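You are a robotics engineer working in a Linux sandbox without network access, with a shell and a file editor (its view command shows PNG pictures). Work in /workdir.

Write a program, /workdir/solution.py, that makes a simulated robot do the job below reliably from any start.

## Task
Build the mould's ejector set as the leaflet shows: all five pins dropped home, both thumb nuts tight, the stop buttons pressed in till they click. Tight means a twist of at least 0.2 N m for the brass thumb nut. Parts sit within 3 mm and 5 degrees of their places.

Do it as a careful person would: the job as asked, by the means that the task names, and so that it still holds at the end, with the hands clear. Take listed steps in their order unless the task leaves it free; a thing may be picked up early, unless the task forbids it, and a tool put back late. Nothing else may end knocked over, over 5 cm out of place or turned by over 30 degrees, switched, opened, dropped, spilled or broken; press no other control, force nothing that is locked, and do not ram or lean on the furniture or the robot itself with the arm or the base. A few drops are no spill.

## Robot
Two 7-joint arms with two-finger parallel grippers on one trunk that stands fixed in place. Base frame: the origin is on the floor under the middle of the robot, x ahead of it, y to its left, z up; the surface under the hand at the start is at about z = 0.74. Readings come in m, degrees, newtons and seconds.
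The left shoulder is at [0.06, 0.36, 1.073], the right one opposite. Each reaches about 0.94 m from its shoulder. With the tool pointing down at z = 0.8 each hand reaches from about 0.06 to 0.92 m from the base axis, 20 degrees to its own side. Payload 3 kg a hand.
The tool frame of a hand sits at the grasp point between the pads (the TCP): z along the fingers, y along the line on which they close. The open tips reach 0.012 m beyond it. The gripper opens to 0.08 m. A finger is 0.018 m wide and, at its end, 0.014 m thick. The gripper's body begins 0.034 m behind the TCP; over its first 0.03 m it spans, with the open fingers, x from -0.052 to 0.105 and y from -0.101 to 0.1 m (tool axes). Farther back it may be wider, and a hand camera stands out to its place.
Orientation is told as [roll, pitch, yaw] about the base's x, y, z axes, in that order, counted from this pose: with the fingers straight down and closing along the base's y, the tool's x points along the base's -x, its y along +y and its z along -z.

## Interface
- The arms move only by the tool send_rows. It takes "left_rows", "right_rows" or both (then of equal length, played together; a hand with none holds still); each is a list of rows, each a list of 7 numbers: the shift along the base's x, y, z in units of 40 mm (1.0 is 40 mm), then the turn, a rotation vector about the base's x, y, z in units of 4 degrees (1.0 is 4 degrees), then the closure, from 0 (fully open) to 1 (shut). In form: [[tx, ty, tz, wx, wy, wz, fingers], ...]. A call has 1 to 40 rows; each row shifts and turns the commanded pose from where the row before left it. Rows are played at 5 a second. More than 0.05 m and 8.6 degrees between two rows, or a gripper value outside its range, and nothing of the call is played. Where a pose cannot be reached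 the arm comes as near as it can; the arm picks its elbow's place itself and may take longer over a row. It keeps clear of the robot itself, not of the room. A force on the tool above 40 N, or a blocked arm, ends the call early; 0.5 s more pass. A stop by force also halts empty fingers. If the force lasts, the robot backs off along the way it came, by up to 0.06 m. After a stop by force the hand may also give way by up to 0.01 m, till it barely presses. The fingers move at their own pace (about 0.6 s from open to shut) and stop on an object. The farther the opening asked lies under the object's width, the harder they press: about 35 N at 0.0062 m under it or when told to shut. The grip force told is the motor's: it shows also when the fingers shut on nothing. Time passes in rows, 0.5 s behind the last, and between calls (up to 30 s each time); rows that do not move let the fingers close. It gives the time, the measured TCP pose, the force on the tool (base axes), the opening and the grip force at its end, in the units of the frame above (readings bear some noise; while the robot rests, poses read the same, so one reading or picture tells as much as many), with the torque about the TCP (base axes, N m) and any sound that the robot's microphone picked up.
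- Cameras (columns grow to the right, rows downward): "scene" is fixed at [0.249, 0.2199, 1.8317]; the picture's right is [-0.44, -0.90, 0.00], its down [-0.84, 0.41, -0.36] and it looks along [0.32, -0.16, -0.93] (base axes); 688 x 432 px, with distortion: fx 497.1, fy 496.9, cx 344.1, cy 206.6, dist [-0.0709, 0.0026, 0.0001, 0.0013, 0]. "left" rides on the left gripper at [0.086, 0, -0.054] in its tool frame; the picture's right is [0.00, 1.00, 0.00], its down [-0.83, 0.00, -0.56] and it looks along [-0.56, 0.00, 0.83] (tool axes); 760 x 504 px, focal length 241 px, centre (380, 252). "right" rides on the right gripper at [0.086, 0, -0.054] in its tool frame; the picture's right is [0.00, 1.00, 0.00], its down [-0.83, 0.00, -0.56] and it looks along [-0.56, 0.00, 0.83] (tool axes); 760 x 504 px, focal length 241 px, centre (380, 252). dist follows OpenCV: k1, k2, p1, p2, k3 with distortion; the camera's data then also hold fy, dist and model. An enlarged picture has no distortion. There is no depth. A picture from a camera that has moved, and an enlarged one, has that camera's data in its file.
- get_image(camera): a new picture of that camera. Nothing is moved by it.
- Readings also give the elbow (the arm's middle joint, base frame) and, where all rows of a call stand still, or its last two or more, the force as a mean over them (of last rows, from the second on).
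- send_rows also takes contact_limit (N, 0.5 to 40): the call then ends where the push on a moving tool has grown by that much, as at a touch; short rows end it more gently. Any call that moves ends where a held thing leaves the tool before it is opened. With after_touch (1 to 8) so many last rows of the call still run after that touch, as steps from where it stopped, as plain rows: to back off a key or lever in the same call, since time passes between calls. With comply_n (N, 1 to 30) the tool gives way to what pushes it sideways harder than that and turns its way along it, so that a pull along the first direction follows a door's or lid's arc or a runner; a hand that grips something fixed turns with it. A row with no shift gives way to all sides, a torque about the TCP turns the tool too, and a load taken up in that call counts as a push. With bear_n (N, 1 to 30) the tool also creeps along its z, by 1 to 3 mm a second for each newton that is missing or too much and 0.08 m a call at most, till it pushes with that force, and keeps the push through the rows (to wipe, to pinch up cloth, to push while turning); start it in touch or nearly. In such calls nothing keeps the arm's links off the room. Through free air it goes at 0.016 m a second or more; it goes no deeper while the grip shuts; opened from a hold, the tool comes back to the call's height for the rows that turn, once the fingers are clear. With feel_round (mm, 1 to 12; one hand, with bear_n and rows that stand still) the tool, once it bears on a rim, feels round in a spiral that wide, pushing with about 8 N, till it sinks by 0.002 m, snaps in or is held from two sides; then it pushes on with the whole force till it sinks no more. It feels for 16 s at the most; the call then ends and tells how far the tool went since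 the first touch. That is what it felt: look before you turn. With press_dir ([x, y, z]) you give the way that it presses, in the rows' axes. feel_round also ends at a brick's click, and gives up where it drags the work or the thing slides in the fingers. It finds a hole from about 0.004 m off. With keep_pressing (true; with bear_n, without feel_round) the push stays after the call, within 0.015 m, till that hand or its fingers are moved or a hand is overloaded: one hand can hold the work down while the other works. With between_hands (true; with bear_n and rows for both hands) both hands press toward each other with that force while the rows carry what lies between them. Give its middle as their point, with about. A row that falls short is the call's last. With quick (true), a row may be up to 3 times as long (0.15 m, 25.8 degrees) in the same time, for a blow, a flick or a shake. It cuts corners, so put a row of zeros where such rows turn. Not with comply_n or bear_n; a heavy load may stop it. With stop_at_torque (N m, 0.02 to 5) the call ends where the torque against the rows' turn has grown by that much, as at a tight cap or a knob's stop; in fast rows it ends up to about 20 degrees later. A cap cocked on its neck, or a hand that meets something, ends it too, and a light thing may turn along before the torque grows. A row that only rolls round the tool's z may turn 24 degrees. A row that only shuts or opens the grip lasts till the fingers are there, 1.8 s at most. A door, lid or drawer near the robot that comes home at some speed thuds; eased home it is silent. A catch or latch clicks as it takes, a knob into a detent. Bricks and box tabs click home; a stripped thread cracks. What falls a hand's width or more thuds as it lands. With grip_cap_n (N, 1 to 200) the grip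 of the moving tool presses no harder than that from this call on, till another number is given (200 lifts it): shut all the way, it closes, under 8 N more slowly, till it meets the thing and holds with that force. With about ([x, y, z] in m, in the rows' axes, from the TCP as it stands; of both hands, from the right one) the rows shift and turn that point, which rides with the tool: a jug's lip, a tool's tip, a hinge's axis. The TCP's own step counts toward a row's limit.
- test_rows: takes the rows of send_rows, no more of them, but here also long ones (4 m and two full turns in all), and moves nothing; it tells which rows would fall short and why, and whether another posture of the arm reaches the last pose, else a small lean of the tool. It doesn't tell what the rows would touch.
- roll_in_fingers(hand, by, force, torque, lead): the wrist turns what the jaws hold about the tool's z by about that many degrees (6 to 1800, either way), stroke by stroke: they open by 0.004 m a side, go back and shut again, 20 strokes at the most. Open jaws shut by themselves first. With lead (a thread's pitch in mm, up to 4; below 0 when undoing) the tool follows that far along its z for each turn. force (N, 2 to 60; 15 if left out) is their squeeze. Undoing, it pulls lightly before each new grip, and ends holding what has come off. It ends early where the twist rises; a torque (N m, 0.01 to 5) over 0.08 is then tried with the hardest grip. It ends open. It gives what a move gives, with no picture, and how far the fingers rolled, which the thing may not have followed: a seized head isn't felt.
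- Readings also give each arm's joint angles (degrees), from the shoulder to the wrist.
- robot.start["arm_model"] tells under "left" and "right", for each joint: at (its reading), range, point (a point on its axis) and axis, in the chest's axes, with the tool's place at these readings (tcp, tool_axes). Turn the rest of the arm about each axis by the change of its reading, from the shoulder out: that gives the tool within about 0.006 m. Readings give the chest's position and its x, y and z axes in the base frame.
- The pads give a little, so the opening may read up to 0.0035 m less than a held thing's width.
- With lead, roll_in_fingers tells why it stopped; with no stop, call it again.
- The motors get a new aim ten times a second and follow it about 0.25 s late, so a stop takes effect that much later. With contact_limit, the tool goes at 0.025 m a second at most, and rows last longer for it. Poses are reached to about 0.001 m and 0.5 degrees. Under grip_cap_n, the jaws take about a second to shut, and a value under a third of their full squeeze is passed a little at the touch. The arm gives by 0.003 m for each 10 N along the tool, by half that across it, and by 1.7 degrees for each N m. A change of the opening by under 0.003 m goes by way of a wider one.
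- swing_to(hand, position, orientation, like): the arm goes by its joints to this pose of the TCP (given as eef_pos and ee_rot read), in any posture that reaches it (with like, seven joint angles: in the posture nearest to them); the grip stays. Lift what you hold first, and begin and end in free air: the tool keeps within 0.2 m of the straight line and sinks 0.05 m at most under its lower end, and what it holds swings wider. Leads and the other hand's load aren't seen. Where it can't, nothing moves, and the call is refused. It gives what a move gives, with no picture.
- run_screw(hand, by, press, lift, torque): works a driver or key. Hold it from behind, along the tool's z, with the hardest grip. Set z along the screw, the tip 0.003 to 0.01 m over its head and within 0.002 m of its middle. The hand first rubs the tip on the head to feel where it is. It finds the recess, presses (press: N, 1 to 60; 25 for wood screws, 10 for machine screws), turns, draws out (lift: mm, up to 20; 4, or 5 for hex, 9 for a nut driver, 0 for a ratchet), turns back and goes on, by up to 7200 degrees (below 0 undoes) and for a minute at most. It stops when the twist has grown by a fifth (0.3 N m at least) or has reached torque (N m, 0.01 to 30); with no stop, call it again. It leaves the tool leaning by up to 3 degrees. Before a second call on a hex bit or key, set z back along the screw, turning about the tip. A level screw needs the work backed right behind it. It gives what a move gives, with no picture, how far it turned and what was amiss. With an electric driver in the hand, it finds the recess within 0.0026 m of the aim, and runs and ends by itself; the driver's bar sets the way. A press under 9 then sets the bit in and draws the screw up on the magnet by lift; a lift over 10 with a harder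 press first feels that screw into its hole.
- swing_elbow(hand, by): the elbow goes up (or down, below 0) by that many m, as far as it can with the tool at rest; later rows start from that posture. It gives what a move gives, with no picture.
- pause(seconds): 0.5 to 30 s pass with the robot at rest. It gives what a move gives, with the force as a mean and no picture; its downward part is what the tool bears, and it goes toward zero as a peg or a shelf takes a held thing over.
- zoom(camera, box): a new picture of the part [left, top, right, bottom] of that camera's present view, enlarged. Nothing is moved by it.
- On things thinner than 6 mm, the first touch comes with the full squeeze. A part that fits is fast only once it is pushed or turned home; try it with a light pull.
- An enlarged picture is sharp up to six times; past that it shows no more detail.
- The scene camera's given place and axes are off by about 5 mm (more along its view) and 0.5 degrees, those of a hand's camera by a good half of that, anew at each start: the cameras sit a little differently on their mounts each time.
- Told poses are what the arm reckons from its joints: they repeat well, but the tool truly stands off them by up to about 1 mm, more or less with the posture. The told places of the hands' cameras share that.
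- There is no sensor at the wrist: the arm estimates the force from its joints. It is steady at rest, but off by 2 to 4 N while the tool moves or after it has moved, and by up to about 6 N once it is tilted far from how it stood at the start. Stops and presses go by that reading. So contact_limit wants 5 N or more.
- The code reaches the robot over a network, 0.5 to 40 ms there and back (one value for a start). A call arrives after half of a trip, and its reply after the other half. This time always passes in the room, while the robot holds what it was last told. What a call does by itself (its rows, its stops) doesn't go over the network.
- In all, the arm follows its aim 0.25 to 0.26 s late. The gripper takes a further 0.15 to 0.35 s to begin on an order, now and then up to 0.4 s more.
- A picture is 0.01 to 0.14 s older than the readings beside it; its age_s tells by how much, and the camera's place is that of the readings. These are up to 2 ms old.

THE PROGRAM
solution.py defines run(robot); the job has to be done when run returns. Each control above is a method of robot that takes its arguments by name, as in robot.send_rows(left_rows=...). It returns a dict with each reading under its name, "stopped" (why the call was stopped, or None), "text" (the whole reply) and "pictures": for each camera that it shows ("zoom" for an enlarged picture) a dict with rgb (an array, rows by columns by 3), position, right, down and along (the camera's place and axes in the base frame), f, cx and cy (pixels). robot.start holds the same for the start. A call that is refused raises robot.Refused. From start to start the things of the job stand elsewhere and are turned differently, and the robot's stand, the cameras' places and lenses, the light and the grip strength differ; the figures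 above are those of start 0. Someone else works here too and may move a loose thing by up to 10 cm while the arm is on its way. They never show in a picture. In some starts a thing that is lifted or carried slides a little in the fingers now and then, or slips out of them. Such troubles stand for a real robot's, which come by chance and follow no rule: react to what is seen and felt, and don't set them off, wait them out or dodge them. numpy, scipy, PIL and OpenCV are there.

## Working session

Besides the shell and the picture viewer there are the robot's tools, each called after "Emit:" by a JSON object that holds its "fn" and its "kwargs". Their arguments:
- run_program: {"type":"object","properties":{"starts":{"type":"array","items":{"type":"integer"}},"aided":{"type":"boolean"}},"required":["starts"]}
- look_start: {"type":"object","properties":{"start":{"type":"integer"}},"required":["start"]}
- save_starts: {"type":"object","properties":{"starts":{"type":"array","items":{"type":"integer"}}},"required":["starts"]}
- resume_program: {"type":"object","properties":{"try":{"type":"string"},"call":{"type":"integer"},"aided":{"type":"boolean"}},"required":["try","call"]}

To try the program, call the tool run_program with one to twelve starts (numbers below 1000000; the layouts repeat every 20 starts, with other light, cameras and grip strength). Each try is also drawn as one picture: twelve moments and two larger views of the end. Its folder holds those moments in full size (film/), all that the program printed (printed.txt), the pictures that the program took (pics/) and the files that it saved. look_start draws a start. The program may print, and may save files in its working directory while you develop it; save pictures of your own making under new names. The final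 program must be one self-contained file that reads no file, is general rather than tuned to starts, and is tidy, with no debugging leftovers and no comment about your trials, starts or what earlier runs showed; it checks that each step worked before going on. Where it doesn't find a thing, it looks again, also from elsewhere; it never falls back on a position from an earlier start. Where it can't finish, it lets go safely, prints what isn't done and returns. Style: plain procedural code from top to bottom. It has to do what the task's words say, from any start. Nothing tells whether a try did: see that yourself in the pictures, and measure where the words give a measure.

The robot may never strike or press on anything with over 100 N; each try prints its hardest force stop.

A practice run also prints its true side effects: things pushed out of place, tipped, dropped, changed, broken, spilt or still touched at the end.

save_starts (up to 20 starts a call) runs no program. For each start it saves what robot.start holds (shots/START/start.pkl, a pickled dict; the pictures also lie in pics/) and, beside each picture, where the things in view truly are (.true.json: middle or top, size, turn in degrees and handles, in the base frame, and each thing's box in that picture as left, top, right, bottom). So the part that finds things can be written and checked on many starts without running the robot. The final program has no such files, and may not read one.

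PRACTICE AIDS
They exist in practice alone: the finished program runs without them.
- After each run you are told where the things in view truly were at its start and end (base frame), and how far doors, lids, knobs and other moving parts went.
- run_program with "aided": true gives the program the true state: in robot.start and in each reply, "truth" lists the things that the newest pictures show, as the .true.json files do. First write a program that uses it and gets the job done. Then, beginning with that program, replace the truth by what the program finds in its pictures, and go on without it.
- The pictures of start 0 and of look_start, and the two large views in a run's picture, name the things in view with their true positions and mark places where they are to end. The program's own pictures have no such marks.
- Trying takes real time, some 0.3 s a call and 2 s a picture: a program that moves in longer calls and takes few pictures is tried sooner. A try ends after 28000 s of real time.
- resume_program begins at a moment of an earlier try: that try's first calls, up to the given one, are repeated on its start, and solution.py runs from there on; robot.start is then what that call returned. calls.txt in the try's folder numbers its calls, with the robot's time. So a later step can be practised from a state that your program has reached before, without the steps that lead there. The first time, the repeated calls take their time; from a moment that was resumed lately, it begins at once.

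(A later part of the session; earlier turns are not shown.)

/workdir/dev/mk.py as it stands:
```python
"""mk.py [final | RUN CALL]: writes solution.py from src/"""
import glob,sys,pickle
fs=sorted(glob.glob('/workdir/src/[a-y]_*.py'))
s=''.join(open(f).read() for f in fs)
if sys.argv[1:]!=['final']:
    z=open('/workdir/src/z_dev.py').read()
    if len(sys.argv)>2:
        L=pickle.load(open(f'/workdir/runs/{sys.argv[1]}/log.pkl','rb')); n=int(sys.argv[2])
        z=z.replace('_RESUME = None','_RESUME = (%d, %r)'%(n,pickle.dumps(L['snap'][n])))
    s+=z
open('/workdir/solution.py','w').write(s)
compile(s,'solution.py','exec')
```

```bash
cd /workdir; sed -n 360,700p src/d_work.py; cat src/z_dev.py
```

```text
    """Slides a thing along the table as planned."""
    hand, kind, line = push["hand"], push["kind"], np.r_[push["line"], 0, 0, 0]
    first_in_reach(hand, [np.eye(4)], push["tool"], push["opening"], obstacles())
    start = pose_of(hand, push["tool"])
    world["closure"][hand] = 1 - push["opening"] / 80
    travel(hand, raised(start, summit(kind, push["pose"]) + 30))
    if glide(hand, start, step=3, contact_limit=8):
        glide(hand, start + (push["far"] + 5) * line, step=4)
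        moved = max((pose_now(hand) - start) @ line - 5, 0)
        move(kind, push["pose"], frame(*moved * push["line"]) @ push["pose"])
        world["pushed"].append(kind)
        glide(hand, pose_now(hand) - 5 * line, step=4)
    else:
        world["failed"].append((hand, push["tool"]))
    glide(hand, raised(pose_now(hand), start[2] + 100), step=12)
    if kind == "core":
        locate_set(hand)


def fetch(kind, goal):
    """Finds a part of this kind and takes it to be built in; says whether it holds it, or only had to move something."""
    if len(loose(kind)) < wanted(kind):
        search(kind)
    if not loose(kind):
        raise Trouble("no %s is to be seen" % kind)
    options = [(way_for(kind, pose, goal), pose) for pose in loose(kind)]
    options.sort(key=lambda option: np.inf if option[0] is None else option[0]["cost"])
    if kind == "rail":  # a rail in the set could shut the other one in
        options.sort(key=lambda option: (not shut_in(option[1], STEPS[:-2]), not shut_in(option[1], STEPS)))
    pose = inspect(kind, options[0][1], options[0][0])
    way = way_for(kind, pose, goal) or way_to_make_room(kind, pose, goal)
    if way is None:
        shove(push_to_make_room(kind, pose, goal))
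        return False
    take(way)
    if way["goals"]:
        set_down(way["goals"])
    return not way["goals"]


# ---------------------------------------------------------------- putting a part down or in

def measure_grip():
    """Sees how a plate or a rail lies in the fingers now; it may have slid. Round parts find their way by feel."""
    held = world["held"]
    kind, tool = held["kind"], tool_now(held["hand"])
    if kind not in ROUND:
        view = look(held["hand"], around(kind, tool @ held["grip"], 6), past_load=False)
        seen, share = fit(view, kind, tool @ held["grip"], (7, 0.5, 7, 0.3, 7, 0.3), about=tool)
        if share > 0.4:
            held["grip"] = inverse(tool) @ seen


def holding_at(pose, rise):
    """The pose of the hand that has the held part this far over a pose."""
    return pose_of(world["held"]["hand"], frame(0, 0, rise) @ pose @ inverse(world["held"]["grip"]))


def lower(goal, high, low):
    """Lowers the held part from one height over a goal to another, feeling round for the way in where it is stopped."""
    held = world["held"]
    hand, start, end = held["hand"], holding_at(goal, high), holding_at(goal, low)[2]
    glide(hand, start)
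    settle(hand, start, held["grip"][:3, 3])
    for feels in range(3):
        if feels:
            stay(hand, 3, bear_n=8, feel_round=4, press_dir=[0, 0, -1])
        if pose_now(hand)[2] > end + held["slack"] or not feels:
            glide(hand, raised(pose_now(hand), end - 3 * (low < 10)), step=4, contact_limit=8)
        print("   short", round(pose_now(hand)[2] - end, 1), bool(world["reading"]["stopped"]), world["reading"][hand + "_contact_force"])
        if pose_now(hand)[2] < end + held["slack"]:
            return True
    return False


def let_go(hand, opening, top=TABLE):
    """Opens the fingers and raises them clear of what they held."""
    world["held"] = None
    set_opening(hand, opening)
    glide(hand, raised(pose_now(hand), max(pose_now(hand)[2] + 40, top + 25)), step=12)


def set_down(goals):
    """Stands the held part in one of these poses, on the table or in the pin block."""
    held = world["held"]
    hand, kind = held["hand"], held["kind"]
    goal = first_in_reach(hand, goals, inverse(held["grip"]), held["loose"], obstacles())
    high = clear_of_all(hand, holding_at(goal, 15))[2] - holding_at(goal, 0)[2]
    travel(hand, holding_at(goal, high))
    measure_grip()
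    lower(goal, high, 0)
    let_go(hand, held["loose"], summit(kind, goal))
    world["lost_at"] = middle_of(kind, goal)
    if upright(goal) or kind not in ROUND:  # else it may roll, and has to be looked for
        remember(kind, goal)


def put_back():
    """Returns a part that is still in the hand to where it came from, or at least down onto what is under it."""
    held = world["held"]
    try:
        set_down([held["pose"]] + twins(held["kind"], held["pose"]))
    except Mishap:
        if world["held"]:
            world["held"], world["lost_at"] = None, pose_now(held["hand"])[:3]
            glide(held["hand"], raised(pose_now(held["hand"]), TABLE), step=5, contact_limit=8)
            let_go(held["hand"], held["loose"])


def aim(hand, kind, place):
    """Measures the set from where the hand is; returns the seat at a place, or None if the set does not show there."""
    guide = HANDLING[kind]["guide"]
    goal, pose = seat(place), seat((0, 0, {"core": TABLE, "red": RED_TOP - 12, "green": RED_TOP}[guide]))
    close_up = apply(frame(*goal[:2, 3], pose[2, 3] + SIZE[guide][2], heading(goal)), corners((-45, -45, 0), (45, 45, 0)))
    view = look(hand, around(guide, pose, 8) if guide == "core" or kind == "green" else close_up)
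    seen, share = fit(view, guide, pose, (4, 4, 1.2, 1.5, 0, 0))
    if share <= 0.35:
        return None
    found = seen @ inverse(pose) @ goal
    if distance(found[:, 3], goal[:, 3]) > 1.5:
        world["things"]["core"] = [frame(*seen[:2, 3], TABLE, heading(seen))]
    return found


def locate_set(hand):
    """Looks for the core plate anew, in case it has been moved."""
    core = world["things"]["core"][0]
    view = look_down(hand, apply(core, (0, 0, 160)), CORE_TOP + 220, half=220)
    fits = [fit(view, "core", pose, (3, 3, 0, 2, 0, 0)) for pose in (hunt(view, "core", "upright", TABLE) if view else [])]
    seen, share = max(fits + [(core, 0.5)], key=lambda option: option[1])
    world["things"]["core"] = [turned_like(seen, core)]


def insert(place):
    """Brings the held part over its seat and lowers it till it is in; returns the seat as measured."""
    held = world["held"]
    hand, kind, high = held["hand"], held["kind"], held["entry"] + 8
    lifted = frame(0, 0, held["drop"])
    turn = inverse(lifted @ seat(place)) @ first_in_reach(hand, twins(kind, lifted @ seat(place)), inverse(held["grip"]), held["loose"], obstacles())
    spot = holding_at(seat(place) @ turn, high + 4)
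    spot[2] += max(place[2] + 80 - apply(tool_of(spot), CAMERA_AT)[2], 0)
    if kind not in ROUND:  # a long part would hide the set from right over it
        tool = tool_of(spot)
        outward = tool[:2, 3] - seat((0, 0, 0))[:2, 3] if kind == "rail" else (200, 0) - tool[:2, 3]
        aside = (-55, 0, 0) if kind == "red" else (-30, (45 if kind == "rail" else 75) * np.sign(tool[:2, 1] @ outward), 0)
        spot = clear_of_all(hand, raised(pose_of(hand, tool @ frame(*aside)), spot[2] + 35))
    for _ in range(2):
        head_for(hand, spot)
        goal = aim(hand, kind, place)
        if goal is None:
            locate_set(hand)
            goal = seat(place)
        if abs(pose_now(hand) - holding_at(goal @ turn, high)).max() > 9:
            travel(hand, holding_at(goal @ turn, high + 4))
        measure_grip()
        if lower(goal @ turn, high, held["drop"]):
            return goal
        glide(hand, raised(pose_now(hand), holding_at(goal @ turn, high + 4)[2]), step=12)
    raise Mishap("the %s does not go in" % kind)


# ---------------------------------------------------------------- tightening, pressing and checking

def sweep(hand, point):
    """The lowest and highest yaw between which the open hand can turn freely over a point."""
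    points, blocks, middle = hand_points(36), obstacles(), middle_yaw(hand, point)
    yaws = middle + np.arange(-132, 133, 12)
    free = [gaps(apply(tool_of([*point, yaw, 0, 0]), points), blocks).min() > 1 for yaw in yaws]
    runs = [list(group) for is_free, group in itertools.groupby(zip(yaws, free), lambda pair: pair[1]) if is_free]
    if not runs:
        raise Trouble("there is no room to turn the nut")
    longest = max(runs, key=len)
    return longest[0][0], longest[-1][0]


def twist_rows(angle, step, closure):
    """Rows that turn the hand about its own axis; shut on a nut, it sinks with the thread."""
    count = int(np.ceil(abs(angle) / step + 1e-6))
    return [[0, 0, (angle / 360 if closure == 1 else 0) / 40 / count, 0, 0, angle / 4 / count, closure]] * count


def resisting_twist(hand):
    """Turns the nut on in small steps; returns the greatest twist that it bore, in N m."""
    readings = []
    for opening, steps in ((36, 4), (0, 12)):
        set_opening(hand, opening)
        for _ in range(steps):
            play(hand, twist_rows(-3, 1.6, world["closure"][hand]))
            readings.append(world["reading"][hand + "_ft_torque"][2])
    print("   twist", np.array(readings))
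    return max(readings[4:]) - np.mean(readings[:4])


def tighten(hand, goal):
    """Runs the nut that the hand holds on its stud down, stroke by stroke, and turns it tight."""
    world["held"] = None
    low, high = sweep(hand, apply(goal, (0, 0, 22)))
    turned, due = 0.0, False
    if abs(pose_now(hand)[4]) > 3:
        let_go(hand, 36)
        travel(hand, np.array([*apply(goal, (0, 0, 45)), high, 0, 0]))
    elif pose_now(hand)[3] > low + 20:
        turned = pose_now(hand)[3] - low
        play(hand, twist_rows(-turned, 12, 1), stop_at_torque=0.4)
    while turned < 2 * NUT_TURN:
        world["closure"][hand] = closure = 1 - 36 / 80
        play(hand, [[0] * 6 + [closure]] * 2 + twist_rows(high - pose_now(hand)[3], 23, closure))
        start = np.array([*apply(goal, (0, 0, 16 + max(NUT_TURN - turned, 0) / 360)), high, 0, 0])
        if abs(pose_now(hand) - start).max() > 1.2:
            glide(hand, start, step=8)
            settle(hand, start, within=0.6)
        tight = due and resisting_twist(hand) >= 0.2
        set_opening(hand, 0)
        if opening_now(hand) < 15:
            world["lost_at"] = goal[:3, 3]
            let_go(hand, 36)
            raise Mishap("the nut is not on its stud")
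        left = pose_now(hand)[3] - low
        if tight:
            play(hand, twist_rows(-left, 8, 1))
            return
        play(hand, twist_rows(-(left if due else min(left, NUT_TURN + 25 - turned)), 23, 1), stop_at_torque=0.4)
        turned += high - pose_now(hand)[3]
        due = turned > NUT_TURN
    raise Trouble("the nut does not come tight")


def clicked():
    return world["heard"][-1:] in (["snap"], ["click"])


def press(hand):
    """Presses on the button under the hand, harder and harder, till it clicks."""
    for force in (14, 22, 32):
        if not clicked():
            stay(hand, 8, bear_n=force)


def push_home(hand, kind, place):
    """Pushes a part down with the fingertips; astride the post, if it is a spring."""
    opening, top = 13 * (kind == "spring"), apply(seat(place), (0, 0, SIZE[kind][2] + 15))
    poses = [frame(*top, yaw) for yaw in range(0, 360, 10)]
    pose = pose_of(hand, first_in_reach(hand, poses, DOWN, opening, obstacles(also=[(kind, seat(place))])) @ DOWN)
    glide(hand, raised(pose_now(hand), top[2] + 70))
    set_opening(hand, opening)
    travel(hand, raised(pose, top[2] + 70))
    glide(hand, raised(pose, top[2] - 5), step=5, contact_limit=10)
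    if kind == "button" and pose_now(hand)[2] < top[2] + 4:
        press(hand)
    glide(hand, raised(pose_now(hand), top[2] + 50), step=12)
    set_opening(hand, 40)


def sits_right(hand, kind, place):
    """Whether the hand's camera shows a part down in its place."""
    goal = seat(place)
    view = look(hand, around(kind, goal, 15))
    if kind == "spring":
        fits = [fit_outline(view, kind, goal, outline, [0, 1, 2]) for outline in patches(view, kind)]
        print("   twist check", kind, [((seen - goal)[:3, 3], round(misfit, 2)) for seen, misfit in fits])
        return any(misfit < 0.8 and abs(seen - goal)[:3, 3].max() < 4 for seen, misfit in fits)
    seen, share = fit(view, kind, goal, (3, 3, 0, 0 if kind in ROUND else 1, 0, 0))
    print("   twist check", kind, (seen - goal)[:3, 3], round(share, 2), has_colour(view, kind, seen))
    return share > 0.35 and distance(seen[:, 3], goal[:, 3]) < 2.5 and has_colour(view, kind, seen)


def check(hand, kind, place):
    """Makes sure that a part is home, with a push if need be. A part that has got away is a mishap."""
    if (kind != "button" or clicked()) and sits_right(hand, kind, place):
        return
    print("CHECK FAILED", kind)
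    if kind != "nut":
        push_home(hand, kind, place)
    if clicked() if kind == "button" else sits_right(hand, kind, place):
        return
    count, world["lost_at"] = len(loose(kind)), middle_of(kind, seat(place))
    world["built"].append((kind, place))  # so that it is not found again where it belongs
    search(kind, others=())
    world["built"].pop()
    if len(loose(kind)) > count:
        raise Mishap("the %s is not in its place" % kind)
    print("Not sure that the %s is home." % kind)


# ---------------------------------------------------------------- the job

def build(kind, place):
    """One step of the leaflet, tried again after each mishap."""
    for _ in range(12):
        try:
            if kind == "red" and any(shut_in(rail, STEPS[:-2]) for rail in loose("rail")):
                fetch("rail", None)
                continue
            if not fetch(kind, seat(place)):
                continue
            held, world["heard"] = world["held"], []
            goal = insert(place)
            if kind == "nut":
                tighten(held["hand"], goal)
            if kind == "button" and lean(tool_now(held["hand"])) < 5:
                press(held["hand"])
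            let_go(held["hand"], held["loose"])
            check(held["hand"], kind, place)
            world["built"].append((kind, place))
            return
        except Mishap as mishap:
            print("Trying again:", mishap)
            if world["held"]:
                put_back()
    raise Trouble("the %s could not be put in" % kind)


def start(robot):
    world.clear()
    world.update(robot=robot, reading=robot.start, held=None, busy="right", built=[], balance={}, heard=[], failed=[], pushed=[],
                 lost_at=np.array([540.0, 0.0, TABLE]), things={kind: [] for kind in SIZE},
                 racked={kind: list(slots) for kind, slots in RACK_SLOTS.items()},
                 closure={hand: 0.0 for hand in HANDS}, correction={hand: np.zeros(6) for hand in HANDS})


def run(robot):
    start(robot)
    try:
        survey()
        for hand in HANDS:
            calibrate(hand)
        if not loose("rack"):
            search("rack")
        for kind, place in STEPS:
            build(kind, place)
    except (Trouble, robot.Refused) as trouble:
        if world["held"]:
            put_back()
        print("Stopped: %s. Not built in: %s." % (trouble, ", ".join(step[0] for step in STEPS if step not in world["built"])))
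    park(world["busy"])


# ================= development harness
import pickle as _pk, time as _time, traceback as _tb, copy as _copy
np.set_printoptions(precision=2, suppress=True, linewidth=170)
import builtins as _bi
_F = open("detail.txt", "w")
def print(*a, **k):
    _bi.print(*a, **k, file=_F, flush=True)
    t = " ".join(map(str, a))
    if not t.startswith(("    fit", "      #", "   got", "   short", "==", "survey", "calibrate", "   twist", "   search", "   found", "DROP", "Trying again: dropped")) and t: _bi.print(("#%d " % _L["n"] + t)[:1500 if "Traceback" in t else 170])
_L = {"n": 0, "log": [], "snap": {}}
class _Robot:
    def __init__(s, r): s.r = r; s.start = r.start; s.Refused = r.Refused
    def __getattr__(s, name):
        def call(**k):
            _L["n"] += 1
            t0 = _time.time()
            out = getattr(s.r, name)(**k)
            _L.setdefault("wall", []).append((_L["n"], name, t0, _time.time(), out.get("clock")))
            extra = [l for l in out["text"].split("\n") if not l.startswith(("left", "right", "chest", "clock")) and l.strip()]
            if name in ("send_rows", "roll_in_fingers") and extra and not (len(extra) == 1 and "contact_limit" in k and "as much as was asked" in extra[0]):
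                print("      #%d" % _L["n"], name, " | ".join(extra)[:260])
            _L["log"].append(("call", _L["n"], name, {a: b for a, b in k.items() if "rows" not in a}, {a: b for a, b in out.items() if a not in ("pictures", "arm_model")}))
            return out
        return call
_develop = develop
def develop(hand, picture, tool, opening):
    v = _develop(hand, picture, tool, opening); v["n"] = _L["n"]
    _L["log"].append(("view", _L["n"], hand, {k: x for k, x in picture.items() if k != "rgb"}, tool, opening, world["correction"][hand].copy(), world["balance"][hand]))
    return v
_fit = fit
def fit(view, kind, pose, spans, about=None):
    t = _time.process_time(); out, share = _fit(view, kind, pose, spans, about)
    A = frame(*pose[:3, 3]) if about is None else about
    D = inverse(A) @ out @ inverse(pose) @ A
    if kind != "hole" and not _L.get("quiet"):
        print("    fit #%d %s%s" % (view["n"], kind, "" if about is None else " held"), D[:3, 3], Rotation.from_matrix(D[:3, :3]).as_euler("xyz", degrees=True), "share %.2f" % share, out[:3, 3].round(1), "%.1fs" % (_time.process_time() - t))
    if not _L.get("quiet"): _L["log"].append(("fit", view["n"], kind, pose, spans, about, (), out, share))
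    return out, share
_calibrate = calibrate
def calibrate(hand):
    s = _calibrate(hand); print("calibrate", hand, s.x, "rms %.2f" % np.sqrt((s.fun[6:] ** 2).mean()), len(s.fun[6:]) // 2); return s
_survey = survey
def survey(*a, **k):
    _survey(*a, **k); print("survey #%d" % _L["n"], {k: [(*p[:2, 3].round().astype(int).tolist(), round(heading(p))) for p in v] for k, v in world["things"].items() if v})
_build = build
def build(kind, place):
    _L["snap"][_L["n"]] = _copy.deepcopy({k: v for k, v in world.items() if k not in ("robot", "reading")})
    print("== %s %s  #%d t=%.0f" % (kind, place, _L["n"], world["reading"]["clock"])); return _build(kind, place)
_take = take
def take(way):
    print("   got plan #%d" % _L["n"], way["kind"], way["hand"], "rest", rest_of(way["kind"], way["pose"]), middle_of(way["kind"], way["pose"]).round(), "cost %.0f" % way["cost"], "aside" if way["goals"] else "")
    _take(way); print("   got #%d" % _L["n"], way["hand"], pose_now(way["hand"]).round(1), "w %.1f" % opening_now(way["hand"]))
_refine = refine
def refine(view, kind, pose, reach):
    out = _refine(view, kind, pose, reach)
    if kind == "spring" or out is None: print("    fit #%d refine" % view["n"], kind, None if out is None else (out - pose)[:3, 3])
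    return out
_examine = examine
def examine(view, kind):
    out = _examine(view, kind); print("    fit #%d examine" % view["n"], kind, [(rest_of(kind, p), middle_of(kind, p).round(), abs(p[2, :3]).max().round(3)) for p in out]); return out
_identify = identify
def identify(hand, kind, point):
    _L["quiet"] = True; out = _identify(hand, kind, point); _L["quiet"] = False
    _L["log"].append(("identify", _L["n"], kind, point, out, _copy.deepcopy({k: v for k, v in world.items() if k not in ("robot", "reading")})))
    print("    fit #%d identify" % _L["n"], kind, point.round(), None if out is None else (rest_of(kind, out), middle_of(kind, out).round())); return out
_search = search
def search(kind, **k):
    _L["snap"][_L["n"]] = _copy.deepcopy({k: v for k, v in world.items() if k not in ("robot", "reading")})
    print("   search #%d" % _L["n"], kind, world["lost_at"].round()); _search(kind, **k); print("   found #%d" % _L["n"], [(rest_of(kind, p), middle_of(kind, p).round()) for p in loose(kind)])
_run = run
_RESUME = None
def run(robot):
    global start, survey, calibrate, STEPS
    if _RESUME:
        _start, _s, _c = start, survey, calibrate
        def start(r):
            _start(r); world.update(_pk.loads(_RESUME[1])); _L["n"] = _RESUME[0]
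        def survey(*a, **k):
            globals()["survey"] = _s
        def calibrate(h): pass
        STEPS = [s for s in STEPS if s not in _pk.loads(_RESUME[1])["built"]]
    try:
        _run(_Robot(robot))
    except Exception:
        print(_tb.format_exc())
    finally:
        _pk.dump(_L, open("log.pkl", "wb"))
    print("calls", _L["n"], "cpu %.0f" % _time.process_time(), "built", len(world["built"]))
    print(("." * 99 + "\n") * 0, end="")
```

```bash
cd /workdir; python3 dev/mk.py; tail -5 solution.py
```

```text
        print(_tb.format_exc())
    finally:
        _pk.dump(_L, open("log.pkl", "wb"))
    print("calls", _L["n"], "cpu %.0f" % _time.process_time(), "built", len(world["built"]))
    print(("." * 99 + "\n") * 0, end="")
```

Emit:
{"fn": "run_program", "kwargs": {"starts": [50,51,52,53,54,55,56,59,60,61,62,63]}}

```text
start 50: the program ran to its end; ended at 742 s after 521 calls; force stops 0; side effects: none; picture: runs/039_start50/film.png
truly, at the start (base frame, m): mould core plate middle [0.571, 0.097, 0.803], turned 2.0 degrees; ejector pin middle [0.587, -0.176, 0.79], turned -90.0 degrees; ejector pin middle [0.587, -0.226, 0.79], turned -90.0 degrees; ejector pin middle [0.587, -0.276, 0.79], turned -90.0 degrees; ejector pin middle [0.587, -0.326, 0.79], turned -90.0 degrees; bronze sprue pin middle [0.537, -0.191, 0.79], turned -90.0 degrees; die spring middle [0.451, -0.272, 0.755], turned 32.0 degrees; spacer rail middle [0.462, 0.307, 0.771], turned -110.0 degrees; die spring middle [0.66, -0.131, 0.755], turned -136.0 degrees; spacer rail middle [0.448, 0.473, 0.771], turned 11.0 degrees; red retainer plate middle [0.661, 0.232, 0.757], turned 15.0 degrees; green back plate middle [0.669, 0.396, 0.746],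 turned 138.0 degrees; brass thumb nut middle [0.395, -0.118, 0.747], turned 73.0 degrees; black stop button middle [0.537, -0.256, 0.78], turned -90.0 degrees; brass thumb nut middle [0.376, -0.456, 0.747], turned -112.0 degrees; black stop button middle [0.537, -0.311, 0.78], turned -90.0 degrees
truly, at the end (base frame, m): mould core plate middle [0.571, 0.097, 0.803], turned 2.0 degrees; ejector pin middle [0.61, 0.115, 0.811], turned -69.0 degrees; bronze sprue pin middle [0.57, 0.097, 0.811], turned -138.0 degrees; die spring middle [0.501, 0.096, 0.828], turned 33.0 degrees; spacer rail middle [0.573, 0.042, 0.844], turned 1.0 degrees; die spring middle [0.64, 0.1, 0.828], turned -134.0 degrees; spacer rail middle [0.57, 0.152, 0.844], turned 2.0 degrees; red retainer plate middle [0.57, 0.097, 0.86], turned 2.0 degrees; green back plate middle [0.57, 0.097, 0.861], turned -178.0 degrees; brass thumb nut middle [0.543, 0.096, 0.874], turned 45.0 degrees; black stop button middle [0.644, 0.083, 0.867], turned 62.0 degrees; brass thumb nut middle [0.597, 0.098, 0.874], turned -137.0 degrees; black stop button middle [0.497, 0.112, 0.867], turned -89.0 degrees; pin block middle [0.563, -0.251, 0.76], turned -90.0 degrees
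#453 Trying again: the rail slipped out of the fingers
#521 calls 521 cpu 40 built 15

start 51: the program ran to its end; ended at 877 s after 555 calls; force stops 0; side effects: none; picture: runs/039_start51/film.png
truly, at the start (base frame, m): mould core plate middle [0.612, -0.031, 0.803], turned -171.0 degrees; ejector pin middle [0.572, -0.235, 0.79], turned -90.0 degrees; ejector pin middle [0.572, -0.285, 0.79], turned -90.0 degrees; ejector pin middle [0.573, -0.335, 0.79], turned -90.0 degrees; ejector pin middle [0.573, -0.385, 0.79], turned -90.0 degrees; bronze sprue pin middle [0.522, -0.25, 0.79], turned -90.0 degrees; die spring middle [0.41, 0.044, 0.755], turned 102.0 degrees; spacer rail middle [0.472, 0.448, 0.771], turned 61.0 degrees; die spring middle [0.792, -0.3, 0.755], turned -91.0 degrees; spacer rail middle [0.702, 0.189, 0.771], turned 97.0 degrees; red retainer plate middle [0.455, 0.207, 0.757], turned 6.0 degrees; green back plate middle [0.525, 0.312, 0.746], turned -11.0 degrees; brass thumb nut middle [0.47, 0.117, 0.747], turned 64.0 degrees; black stop button middle [0.523, -0.315, 0.78], turned -90.0 degrees; brass thumb nut middle [0.441, -0.128, 0.747], turned 57.0 degrees; black stop button middle [0.523, -0.37, 0.78], turned -90.0 degrees
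truly, at the end (base frame, m): mould core plate middle [0.612, -0.031, 0.803], turned -171.0 degrees; ejector pin middle [0.575, -0.054, 0.811], turned -169.0 degrees; ejector pin middle [0.654, -0.041, 0.811], turned -34.0 degrees; die spring middle [0.682, -0.02, 0.828], turned 101.0 degrees; spacer rail middle [0.604, 0.023, 0.844], turned -171.0 degrees; die spring middle [0.544, -0.042, 0.828], turned -116.0 degrees; spacer rail middle [0.621, -0.086, 0.844], turned -171.0 degrees; red retainer plate middle [0.612, -0.031, 0.86], turned 9.0 degrees; green back plate middle [0.613, -0.031, 0.861], turned 9.0 degrees; brass thumb nut middle [0.639, -0.026, 0.874], turned 35.0 degrees; black stop button middle [0.538, -0.027, 0.867], turned 79.0 degrees; brass thumb nut middle [0.586, -0.035, 0.874], turned 24.0 degrees; black stop button middle [0.687, -0.036, 0.867], turned -91.0 degrees; pin block middle [0.549, -0.31, 0.76], turned -90.0 degrees
#66 CHECK FAILED spring
#428 Trying again: the rail slipped out of the fingers
#446 Trying again: the rail slipped out of the fingers
#496 Trying again: the rail slipped out of the fingers
#510 Trying again: the rail slipped out of the fingers
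#555 calls 555 cpu 81 built 15

start 52: the program ran to its end; ended at 677 s after 470 calls; force stops 0; side effects: none; picture: runs/039_start52/film.png
truly, at the start (base frame, m): mould core plate middle [0.498, -0.055, 0.803], turned -177.0 degrees; ejector pin middle [0.608, -0.234, 0.79], turned -122.0 degrees; ejector pin middle [0.582, -0.276, 0.79], turned -122.0 degrees; ejector pin middle [0.555, -0.319, 0.79], turned -122.0 degrees; ejector pin middle [0.529, -0.361, 0.79], turned -122.0 degrees; bronze sprue pin middle [0.558, -0.22, 0.79], turned -122.0 degrees; die spring middle [0.753, -0.105, 0.755], turned 122.0 degrees; spacer rail middle [0.712, 0.325, 0.771], turned 96.0 degrees; die spring middle [0.765, 0.059, 0.755], turned -144.0 degrees; spacer rail middle [0.502, 0.203, 0.771], turned 59.0 degrees; red retainer plate middle [0.689, 0.191, 0.757], turned 2.0 degrees; green back plate middle [0.502, 0.423, 0.746], turned 162.0 degrees; brass thumb nut middle [0.637, -0.443, 0.747], turned -63.0 degrees; black stop button middle [0.523, -0.276, 0.78], turned -122.0 degrees; brass thumb nut middle [0.693, -0.037, 0.747], turned -121.0 degrees; black stop button middle [0.495, -0.322, 0.78], turned -122.0 degrees
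truly, at the end (base frame, m): mould core plate middle [0.498, -0.055, 0.803], turned -177.0 degrees; ejector pin middle [0.537, -0.037, 0.811], turned -73.0 degrees; ejector pin middle [0.539, -0.07, 0.811], turned -57.0 degrees; ejector pin middle [0.457, -0.041, 0.811], turned -102.0 degrees; ejector pin middle [0.459, -0.075, 0.811], turned 167.0 degrees; bronze sprue pin middle [0.498, -0.056, 0.811], turned 177.0 degrees; die spring middle [0.568, -0.052, 0.828], turned 126.0 degrees; spacer rail middle [0.495, -0.001, 0.844], turned -176.0 degrees; die spring middle [0.429, -0.059, 0.828], turned -141.0 degrees; spacer rail middle [0.501, -0.11, 0.844], turned 3.0 degrees; red retainer plate middle [0.498, -0.056, 0.86], turned 3.0 degrees; green back plate middle [0.498, -0.056, 0.861], turned -177.0 degrees; brass thumb nut middle [0.525, -0.054, 0.874], turned -88.0 degrees; black stop button middle [0.424, -0.044, 0.867], turned -117.0 degrees; brass thumb nut middle [0.471, -0.057, 0.874], turned -150.0 degrees; black stop button middle [0.572, -0.068, 0.867], turned 44.0 degrees
#55 Trying again: the spring is not where it was
#470 calls 470 cpu 30 built 15

start 53: the program ran to its end; ended at 719 s after 497 calls; force stops 0; side effects: none; picture: runs/039_start53/film.png
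truly, at the start (base frame, m): mould core plate middle [0.549, -0.022, 0.803], turned -95.0 degrees; ejector pin middle [0.469, -0.19, 0.79], turned -60.0 degrees; ejector pin middle [0.493, -0.234, 0.79], turned -60.0 degrees; ejector pin middle [0.518, -0.277, 0.79], turned -60.0 degrees; ejector pin middle [0.543, -0.321, 0.79], turned -60.0 degrees; bronze sprue pin middle [0.433, -0.228, 0.79], turned -60.0 degrees; die spring middle [0.426, 0.015, 0.755], turned 129.0 degrees; spacer rail middle [0.326, 0.35, 0.771], turned -42.0 degrees; die spring middle [0.286, -0.229, 0.755], turned 101.0 degrees; spacer rail middle [0.631, 0.313, 0.771], turned 125.0 degrees; red retainer plate middle [0.464, 0.134, 0.757], turned 0.0 degrees; green back plate middle [0.378, 0.229, 0.746], turned -7.0 degrees; brass thumb nut middle [0.626, -0.317, 0.747], turned -51.0 degrees; black stop button middle [0.465, -0.285, 0.78], turned -60.0 degrees; brass thumb nut middle [0.286, -0.037, 0.747], turned 108.0 degrees; black stop button middle [0.492, -0.332, 0.78], turned -60.0 degrees
truly, at the end (base frame, m): mould core plate middle [0.549, -0.022, 0.803], turned -95.0 degrees; ejector pin middle [0.569, 0.016, 0.811], turned -68.0 degrees; ejector pin middle [0.528, -0.061, 0.811], turned -9.0 degrees; ejector pin middle [0.535, 0.019, 0.811], turned 59.0 degrees; die spring middle [0.543, -0.091, 0.828], turned 123.0 degrees; spacer rail middle [0.494, -0.018, 0.844], turned -95.0 degrees; spacer rail middle [0.604, -0.027, 0.844], turned 85.0 degrees; red retainer plate middle [0.549, -0.023, 0.86], turned 85.0 degrees; green back plate middle [0.549, -0.023, 0.861], turned -95.0 degrees; brass thumb nut middle [0.546, -0.049, 0.874], turned -83.0 degrees; black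 stop button middle [0.572, 0.049, 0.867], turned -65.0 degrees; brass thumb nut middle [0.551, 0.004, 0.874], turned 92.0 degrees; black stop button middle [0.526, -0.094, 0.867], turned 5.0 degrees; pin block middle [0.485, -0.267, 0.76], turned -60.0 degrees
#57 Trying again: the spring is not where it was
#72 Trying again: the spring slipped out of the fingers
#262 Trying again: the nut slipped out of the fingers
#497 calls 497 cpu 41 built 15

start 54: the program ran to its end; ended at 641 s after 443 calls; force stops 0; side effects: none; picture: runs/039_start54/film.png
truly, at the start (base frame, m): mould core plate middle [0.524, -0.011, 0.803], turned 174.0 degrees; ejector pin middle [0.535, -0.182, 0.79], turned -80.0 degrees; ejector pin middle [0.544, -0.232, 0.79], turned -80.0 degrees; ejector pin middle [0.553, -0.281, 0.79], turned -80.0 degrees; ejector pin middle [0.562, -0.33, 0.79], turned -80.0 degrees; bronze sprue pin middle [0.488, -0.206, 0.79], turned -80.0 degrees; die spring middle [0.406, 0.139, 0.755], turned -172.0 degrees; spacer rail middle [0.309, 0.512, 0.771], turned -130.0 degrees; die spring middle [0.319, -0.148, 0.755], turned -37.0 degrees; spacer rail middle [0.631, 0.492, 0.771], turned -144.0 degrees; red retainer plate middle [0.561, 0.268, 0.757], turned -61.0 degrees; green back plate middle [0.412, 0.295, 0.746], turned -119.0 degrees; brass thumb nut middle [0.319, -0.332, 0.747], turned 174.0 degrees; black stop button middle [0.5, -0.27, 0.78], turned -80.0 degrees; brass thumb nut middle [0.389, 0.097, 0.747], turned 78.0 degrees; black stop button middle [0.51, -0.324, 0.78], turned -80.0 degrees
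truly, at the end (base frame, m): mould core plate middle [0.524, -0.011, 0.803], turned 174.0 degrees; ejector pin middle [0.487, 0.01, 0.811], turned -11.0 degrees; ejector pin middle [0.483, -0.024, 0.811], turned 18.0 degrees; bronze sprue pin middle [0.524, -0.011, 0.811], turned -129.0 degrees; die spring middle [0.595, -0.019, 0.828], turned -168.0 degrees; spacer rail middle [0.53, 0.043, 0.844], turned 174.0 degrees; die spring middle [0.455, -0.005, 0.828], turned -27.0 degrees; spacer rail middle [0.519, -0.066, 0.844], turned 174.0 degrees; red retainer plate middle [0.525, -0.011, 0.86], turned -6.0 degrees; green back plate middle [0.524, -0.011, 0.861], turned 174.0 degrees; brass thumb nut middle [0.551, -0.014, 0.874], turned 165.0 degrees; black stop button middle [0.453, 0.013, 0.867], turned 25.0 degrees; brass thumb nut middle [0.498, -0.009, 0.874], turned 53.0 degrees; black stop button middle [0.595, -0.035, 0.867], turned -76.0 degrees; pin block middle [0.525, -0.261, 0.76], turned -80.0 degrees
#443 calls 443 cpu 29 built 15

start 55: the program ran to its end; ended at 684 s after 479 calls; force stops 0; side effects: none; picture: runs/039_start55/film.png
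truly, at the start (base frame, m): mould core plate middle [0.436, 0.093, 0.803], turned 175.0 degrees; ejector pin middle [0.554, -0.081, 0.79], turned -80.0 degrees; ejector pin middle [0.562, -0.13, 0.79], turned -80.0 degrees; ejector pin middle [0.571, -0.179, 0.79], turned -80.0 degrees; ejector pin middle [0.58, -0.229, 0.79], turned -80.0 degrees; bronze sprue pin middle [0.507, -0.104, 0.79], turned -80.0 degrees; die spring middle [0.376, -0.15, 0.755], turned 171.0 degrees; spacer rail middle [0.431, 0.487, 0.771], turned 138.0 degrees; die spring middle [0.487, -0.311, 0.755], turned -179.0 degrees; spacer rail middle [0.64, 0.398, 0.771], turned -38.0 degrees; red retainer plate middle [0.433, 0.249, 0.757], turned 11.0 degrees; green back plate middle [0.399, 0.345, 0.746], turned 5.0 degrees; brass thumb nut middle [0.385, -0.015, 0.747], turned 63.0 degrees; black stop button middle [0.518, -0.168, 0.78], turned -80.0 degrees; brass thumb nut middle [0.555, -0.31, 0.747], turned 63.0 degrees; black stop button middle [0.528, -0.223, 0.78], turned -80.0 degrees
truly, at the end (base frame, m): mould core plate middle [0.436, 0.093, 0.803], turned 175.0 degrees; ejector pin middle [0.395, 0.079, 0.811], turned -116.0 degrees; ejector pin middle [0.398, 0.113, 0.811], turned -18.0 degrees; ejector pin middle [0.474, 0.072, 0.811], turned -85.0 degrees; ejector pin middle [0.477, 0.106, 0.811], turned -7.0 degrees; bronze sprue pin middle [0.436, 0.093, 0.811], turned -127.0 degrees; die spring middle [0.367, 0.1, 0.828], turned 176.0 degrees; spacer rail middle [0.441, 0.148, 0.844], turned 175.0 degrees; spacer rail middle [0.431, 0.039, 0.844], turned -5.0 degrees; red retainer plate middle [0.436, 0.093, 0.86], turned -5.0 degrees; green back plate middle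 [0.436, 0.093, 0.861], turned -5.0 degrees; brass thumb nut middle [0.463, 0.09, 0.874], turned 76.0 degrees; black stop button middle [0.507, 0.07, 0.867], turned -75.0 degrees; brass thumb nut middle [0.409, 0.095, 0.874], turned 41.0 degrees; black stop button middle [0.365, 0.116, 0.867], turned 65.0 degrees
#479 calls 479 cpu 31 built 15

start 56: the program ran to its end; ended at 658 s after 451 calls; force stops 0; side effects: none; picture: runs/039_start56/film.png
truly, at the start (base frame, m): mould core plate middle [0.527, 0.087, 0.803], turned -98.0 degrees; ejector pin middle [0.654, -0.084, 0.79], turned -87.0 degrees; ejector pin middle [0.657, -0.134, 0.79], turned -87.0 degrees; ejector pin middle [0.659, -0.184, 0.79], turned -87.0 degrees; ejector pin middle [0.662, -0.234, 0.79], turned -87.0 degrees; bronze sprue pin middle [0.605, -0.101, 0.79], turned -87.0 degrees; die spring middle [0.495, -0.078, 0.755], turned 112.0 degrees; spacer rail middle [0.45, 0.552, 0.771], turned 118.0 degrees; die spring middle [0.62, -0.341, 0.755], turned -50.0 degrees; spacer rail middle [0.847, 0.367, 0.771], turned -7.0 degrees; red retainer plate middle [0.509, 0.265, 0.757], turned 4.0 degrees; green back plate middle [0.593, 0.386, 0.746], turned -13.0 degrees; brass thumb nut middle [0.763, -0.01, 0.747], turned -46.0 degrees; black stop button middle [0.608, -0.166, 0.78], turned -87.0 degrees; brass thumb nut middle [0.458, -0.163, 0.747], turned 38.0 degrees; black stop button middle [0.611, -0.221, 0.78], turned -87.0 degrees
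truly, at the end (base frame, m): mould core plate middle [0.527, 0.087, 0.803], turned -98.0 degrees; ejector pin middle [0.539, 0.045, 0.811], turned -23.0 degrees; ejector pin middle [0.549, 0.124, 0.811], turned -84.0 degrees; ejector pin middle [0.505, 0.049, 0.811], turned -20.0 degrees; ejector pin middle [0.516, 0.128, 0.811], turned 38.0 degrees; bronze sprue pin middle [0.528, 0.087, 0.811], turned -144.0 degrees; die spring middle [0.536, 0.157, 0.828], turned 122.0 degrees; spacer rail middle [0.582, 0.08, 0.844], turned 82.0 degrees; die spring middle [0.517, 0.017, 0.828], turned -53.0 degrees; spacer rail middle [0.472, 0.094, 0.844], turned -98.0 degrees; red retainer plate middle [0.527, 0.086, 0.86], turned 82.0 degrees; green back plate middle [0.527, 0.086, 0.861], turned -98.0 degrees; brass thumb nut middle [0.531, 0.113, 0.874], turned -19.0 degrees; black stop button middle [0.554, 0.156, 0.867], turned -88.0 degrees; brass thumb nut middle [0.524, 0.059, 0.874], turned 7.0 degrees; black stop button middle [0.501, 0.016, 0.867], turned -37.0 degrees
#451 calls 451 cpu 33 built 15

start 59: the program ran to its end; ended at 665 s after 454 calls; force stops 0; side effects: none; picture: runs/039_start59/film.png
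truly, at the start (base frame, m): mould core plate middle [0.528, -0.016, 0.803], turned 134.0 degrees; ejector pin middle [0.683, -0.21, 0.79], turned -92.0 degrees; ejector pin middle [0.681, -0.26, 0.79], turned -92.0 degrees; ejector pin middle [0.679, -0.31, 0.79], turned -92.0 degrees; ejector pin middle [0.677, -0.36, 0.79], turned -92.0 degrees; bronze sprue pin middle [0.632, -0.224, 0.79], turned -92.0 degrees; die spring middle [0.694, 0.121, 0.755], turned -163.0 degrees; spacer rail middle [0.654, 0.47, 0.771], turned -165.0 degrees; die spring middle [0.578, -0.453, 0.755], turned -52.0 degrees; spacer rail middle [0.579, 0.381, 0.771], turned 168.0 degrees; red retainer plate middle [0.64, 0.193, 0.757], turned 8.0 degrees; green back plate middle [0.489, 0.298, 0.746], turned 170.0 degrees; brass thumb nut middle [0.549, -0.198, 0.747], turned -6.0 degrees; black stop button middle [0.63, -0.288, 0.78], turned -92.0 degrees; brass thumb nut middle [0.7, -0.075, 0.747], turned -126.0 degrees; black stop button middle [0.628, -0.343, 0.78], turned -92.0 degrees
truly, at the end (base frame, m): mould core plate middle [0.528, -0.016, 0.803], turned 134.0 degrees; ejector pin middle [0.568, -0.033, 0.811], turned -123.0 degrees; ejector pin middle [0.513, 0.024, 0.811], turned -92.0 degrees; bronze sprue pin middle [0.529, -0.016, 0.811], turned 21.0 degrees; die spring middle [0.481, 0.036, 0.828], turned -156.0 degrees; spacer rail middle [0.489, -0.054, 0.844], turned 134.0 degrees; die spring middle [0.577, -0.066, 0.828], turned -48.0 degrees; spacer rail middle [0.569, 0.022, 0.844], turned 134.0 degrees; red retainer plate middle [0.528, -0.016, 0.86], turned -46.0 degrees; green back plate middle [0.528, -0.016, 0.861], turned 134.0 degrees; brass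 thumb nut middle [0.547, -0.035, 0.874], turned -22.0 degrees; black stop button middle [0.49, 0.049, 0.867], turned -87.0 degrees; brass thumb nut middle [0.51, 0.004, 0.874], turned -156.0 degrees; black stop button middle [0.567, -0.08, 0.867], turned 23.0 degrees
#454 calls 454 cpu 29 built 15

start 60: the program ran to its end; ended at 691 s after 471 calls; force stops 0; side effects: none; picture: runs/039_start60/film.png
truly, at the start (base frame, m): mould core plate middle [0.511, 0.082, 0.803], turned 122.0 degrees; ejector pin middle [0.566, -0.092, 0.79], turned -81.0 degrees; ejector pin middle [0.573, -0.142, 0.79], turned -81.0 degrees; ejector pin middle [0.581, -0.191, 0.79], turned -81.0 degrees; ejector pin middle [0.588, -0.241, 0.79], turned -81.0 degrees; bronze sprue pin middle [0.518, -0.115, 0.79], turned -81.0 degrees; die spring middle [0.683, -0.048, 0.755], turned 60.0 degrees; spacer rail middle [0.503, 0.483, 0.771], turned -62.0 degrees; die spring middle [0.703, -0.101, 0.755], turned -18.0 degrees; spacer rail middle [0.715, 0.192, 0.771], turned -27.0 degrees; red retainer plate middle [0.498, 0.258, 0.757], turned -8.0 degrees; green back plate middle [0.682, 0.388, 0.746], turned 94.0 degrees; brass thumb nut middle [0.724, 0.082, 0.747], turned -55.0 degrees; black stop button middle [0.528, -0.179, 0.78], turned -81.0 degrees; brass thumb nut middle [0.666, -0.326, 0.747], turned -84.0 degrees; black stop button middle [0.536, -0.233, 0.78], turned -81.0 degrees
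truly, at the end (base frame, m): mould core plate middle [0.511, 0.082, 0.803], turned 122.0 degrees; ejector pin middle [0.504, 0.125, 0.811], turned 4.0 degrees; ejector pin middle [0.475, 0.106, 0.811], turned -58.0 degrees; ejector pin middle [0.518, 0.039, 0.811], turned -66.0 degrees; ejector pin middle [0.546, 0.057, 0.811], turned 32.0 degrees; bronze sprue pin middle [0.511, 0.082, 0.811], turned -98.0 degrees; die spring middle [0.549, 0.023, 0.828], turned 61.0 degrees; spacer rail middle [0.557, 0.112, 0.844], turned -58.0 degrees; die spring middle [0.474, 0.142, 0.828], turned -7.0 degrees; spacer rail middle [0.464, 0.053, 0.844], turned -58.0 degrees; red retainer plate middle [0.511, 0.082, 0.86], turned -58.0 degrees; green back plate middle [0.511, 0.082, 0.861], turned 122.0 degrees; brass thumb nut middle [0.525, 0.059, 0.874], turned -136.0 degrees; black stop button middle [0.486, 0.152, 0.867], turned -28.0 degrees; brass thumb nut middle [0.497, 0.105, 0.874], turned -112.0 degrees; black stop button middle [0.536, 0.011, 0.867], turned -78.0 degrees
#471 calls 471 cpu 31 built 15

start 61: the program ran to its end; ended at 685 s after 471 calls; force stops 0; side effects: none; picture: runs/039_start61/film.png
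truly, at the start (base frame, m): mould core plate middle [0.461, 0.079, 0.803], turned -51.0 degrees; ejector pin middle [0.647, -0.101, 0.79], turned -92.0 degrees; ejector pin middle [0.645, -0.151, 0.79], turned -92.0 degrees; ejector pin middle [0.644, -0.201, 0.79], turned -92.0 degrees; ejector pin middle [0.643, -0.251, 0.79], turned -92.0 degrees; bronze sprue pin middle [0.597, -0.115, 0.79], turned -92.0 degrees; die spring middle [0.664, 0.014, 0.755], turned -91.0 degrees; spacer rail middle [0.704, 0.476, 0.771], turned -140.0 degrees; die spring middle [0.612, 0.119, 0.755], turned 115.0 degrees; spacer rail middle [0.499, 0.392, 0.771], turned 17.0 degrees; red retainer plate middle [0.679, 0.264, 0.757], turned -96.0 degrees; green back plate middle [0.381, 0.321, 0.746], turned -91.0 degrees; brass thumb nut middle [0.504, -0.251, 0.747], turned 149.0 degrees; black stop button middle [0.595, -0.18, 0.78], turned -92.0 degrees; brass thumb nut middle [0.383, -0.097, 0.747], turned -160.0 degrees; black stop button middle [0.593, -0.235, 0.78], turned -92.0 degrees
truly, at the end (base frame, m): mould core plate middle [0.461, 0.079, 0.803], turned -51.0 degrees; ejector pin middle [0.499, 0.059, 0.811], turned -124.0 degrees; ejector pin middle [0.423, 0.1, 0.811], turned -161.0 degrees; ejector pin middle [0.473, 0.038, 0.811], turned -64.0 degrees; ejector pin middle [0.449, 0.121, 0.811], turned -98.0 degrees; bronze sprue pin middle [0.461, 0.08, 0.811], turned 20.0 degrees; die spring middle [0.506, 0.025, 0.828], turned -93.0 degrees; spacer rail middle [0.418, 0.045, 0.844], turned 129.0 degrees; die spring middle [0.417, 0.134, 0.828], turned 114.0 degrees; spacer rail middle [0.503, 0.114, 0.844], turned -51.0 degrees; red retainer plate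 middle [0.461, 0.079, 0.86], turned -51.0 degrees; green back plate middle [0.461, 0.079, 0.861], turned -51.0 degrees; brass thumb nut middle [0.478, 0.058, 0.874], turned 124.0 degrees; black stop button middle [0.428, 0.147, 0.867], turned -91.0 degrees; brass thumb nut middle [0.444, 0.1, 0.874], turned 171.0 degrees; black stop button middle [0.494, 0.012, 0.867], turned 9.0 degrees
#471 calls 471 cpu 31 built 15

start 62: the program ran to its end; ended at 634 s after 431 calls; force stops 0; side effects: none; picture: runs/039_start62/film.png
truly, at the start (base frame, m): mould core plate middle [0.626, 0.026, 0.803], turned 4.0 degrees; ejector pin middle [0.698, -0.183, 0.79], turned -85.0 degrees; ejector pin middle [0.702, -0.233, 0.79], turned -85.0 degrees; ejector pin middle [0.706, -0.283, 0.79], turned -85.0 degrees; ejector pin middle [0.71, -0.333, 0.79], turned -85.0 degrees; bronze sprue pin middle [0.649, -0.202, 0.79], turned -85.0 degrees; die spring middle [0.527, -0.46, 0.755], turned 27.0 degrees; spacer rail middle [0.608, 0.485, 0.771], turned 42.0 degrees; die spring middle [0.516, -0.256, 0.755], turned -138.0 degrees; spacer rail middle [0.626, 0.267, 0.771], turned 128.0 degrees; red retainer plate middle [0.561, 0.157, 0.757], turned -2.0 degrees; green back plate middle [0.398, 0.211, 0.746], turned -114.0 degrees; brass thumb nut middle [0.534, -0.108, 0.747], turned -173.0 degrees; black stop button middle [0.654, -0.267, 0.78], turned -85.0 degrees; brass thumb nut middle [0.434, -0.13, 0.747], turned 1.0 degrees; black stop button middle [0.659, -0.322, 0.78], turned -85.0 degrees
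truly, at the end (base frame, m): mould core plate middle [0.626, 0.026, 0.803], turned 4.0 degrees; ejector pin middle [0.586, 0.007, 0.811], turned -162.0 degrees; ejector pin middle [0.665, 0.045, 0.811], turned 14.0 degrees; ejector pin middle [0.585, 0.041, 0.811], turned -105.0 degrees; bronze sprue pin middle [0.626, 0.026, 0.811], turned -133.0 degrees; spacer rail middle [0.623, 0.082, 0.844], turned 4.0 degrees; die spring middle [0.556, 0.022, 0.828], turned -127.0 degrees; spacer rail middle [0.629, -0.028, 0.844], turned -177.0 degrees; red retainer plate middle [0.626, 0.026, 0.86], turned 3.0 degrees; green back plate middle [0.625, 0.026, 0.861], turned -177.0 degrees; brass thumb nut middle [0.599, 0.025, 0.874], turned 156.0 degrees; black stop button middle [0.552, 0.039, 0.867], turned -87.0 degrees; brass thumb nut middle [0.653, 0.028, 0.874], turned -13.0 degrees; black stop button middle [0.699, 0.014, 0.867], turned 83.0 degrees
#431 calls 431 cpu 31 built 15

start 63: the program ran to its end; ended at 649 s after 429 calls; force stops 0; side effects: none; picture: runs/039_start63/film.png
truly, at the start (base frame, m): mould core plate middle [0.61, -0.075, 0.803], turned -103.0 degrees; ejector pin middle [0.75, -0.273, 0.79], turned -96.0 degrees; ejector pin middle [0.745, -0.323, 0.79], turned -96.0 degrees; ejector pin middle [0.739, -0.373, 0.79], turned -96.0 degrees; ejector pin middle [0.734, -0.422, 0.79], turned -96.0 degrees; bronze sprue pin middle [0.699, -0.283, 0.79], turned -96.0 degrees; die spring middle [0.505, -0.336, 0.755], turned 126.0 degrees; spacer rail middle [0.483, 0.068, 0.771], turned -6.0 degrees; die spring middle [0.468, -0.066, 0.755], turned -167.0 degrees; spacer rail middle [0.84, 0.395, 0.771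], turned 69.0 degrees; red retainer plate middle [0.668, 0.148, 0.757], turned 136.0 degrees; green back plate middle [0.564, 0.453, 0.746], turned 131.0 degrees; brass thumb nut middle [0.453, -0.181, 0.747], turned -118.0 degrees; black stop button middle [0.692, -0.348, 0.78], turned -96.0 degrees; brass thumb nut middle [0.515, -0.25, 0.747], turned 16.0 degrees; black stop button middle [0.686, -0.402, 0.78], turned -96.0 degrees
truly, at the end (base frame, m): mould core plate middle [0.617, -0.039, 0.803], turned -103.0 degrees; ejector pin middle [0.624, -0.081, 0.811], turned 1.0 degrees; ejector pin middle [0.592, -0.074, 0.811], turned 149.0 degrees; ejector pin middle [0.61, 0.004, 0.811], turned 13.0 degrees; bronze sprue pin middle [0.618, -0.039, 0.811], turned -143.0 degrees; die spring middle [0.601, -0.107, 0.828], turned 123.0 degrees; spacer rail middle [0.483, 0.068, 0.771], turned -6.0 degrees; die spring middle [0.634, 0.029, 0.828], turned -171.0 degrees; spacer rail middle [0.84, 0.395, 0.771], turned 69.0 degrees; red retainer plate middle [0.618, -0.039, 0.86], turned 76.0 degrees; green back plate middle [0.618, -0.039, 0.861], turned 76.0 degrees; brass thumb nut middle [0.611, -0.065, 0.874], turned -149.0 degrees; black stop button middle [0.651, 0.028, 0.867], turned -93.0 degrees; brass thumb nut middle [0.624, -0.012, 0.874], turned -9.0 degrees; black stop button middle [0.585, -0.106, 0.868], turned -26.0 degrees
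#412 Trying again: the rail slipped out of the fingers
#426 Trying again: the rail is not where it was
#428 Stopped: there is no room to take the rail. Not built in: rail, rail.
#429 calls 429 cpu 49 built 13
```

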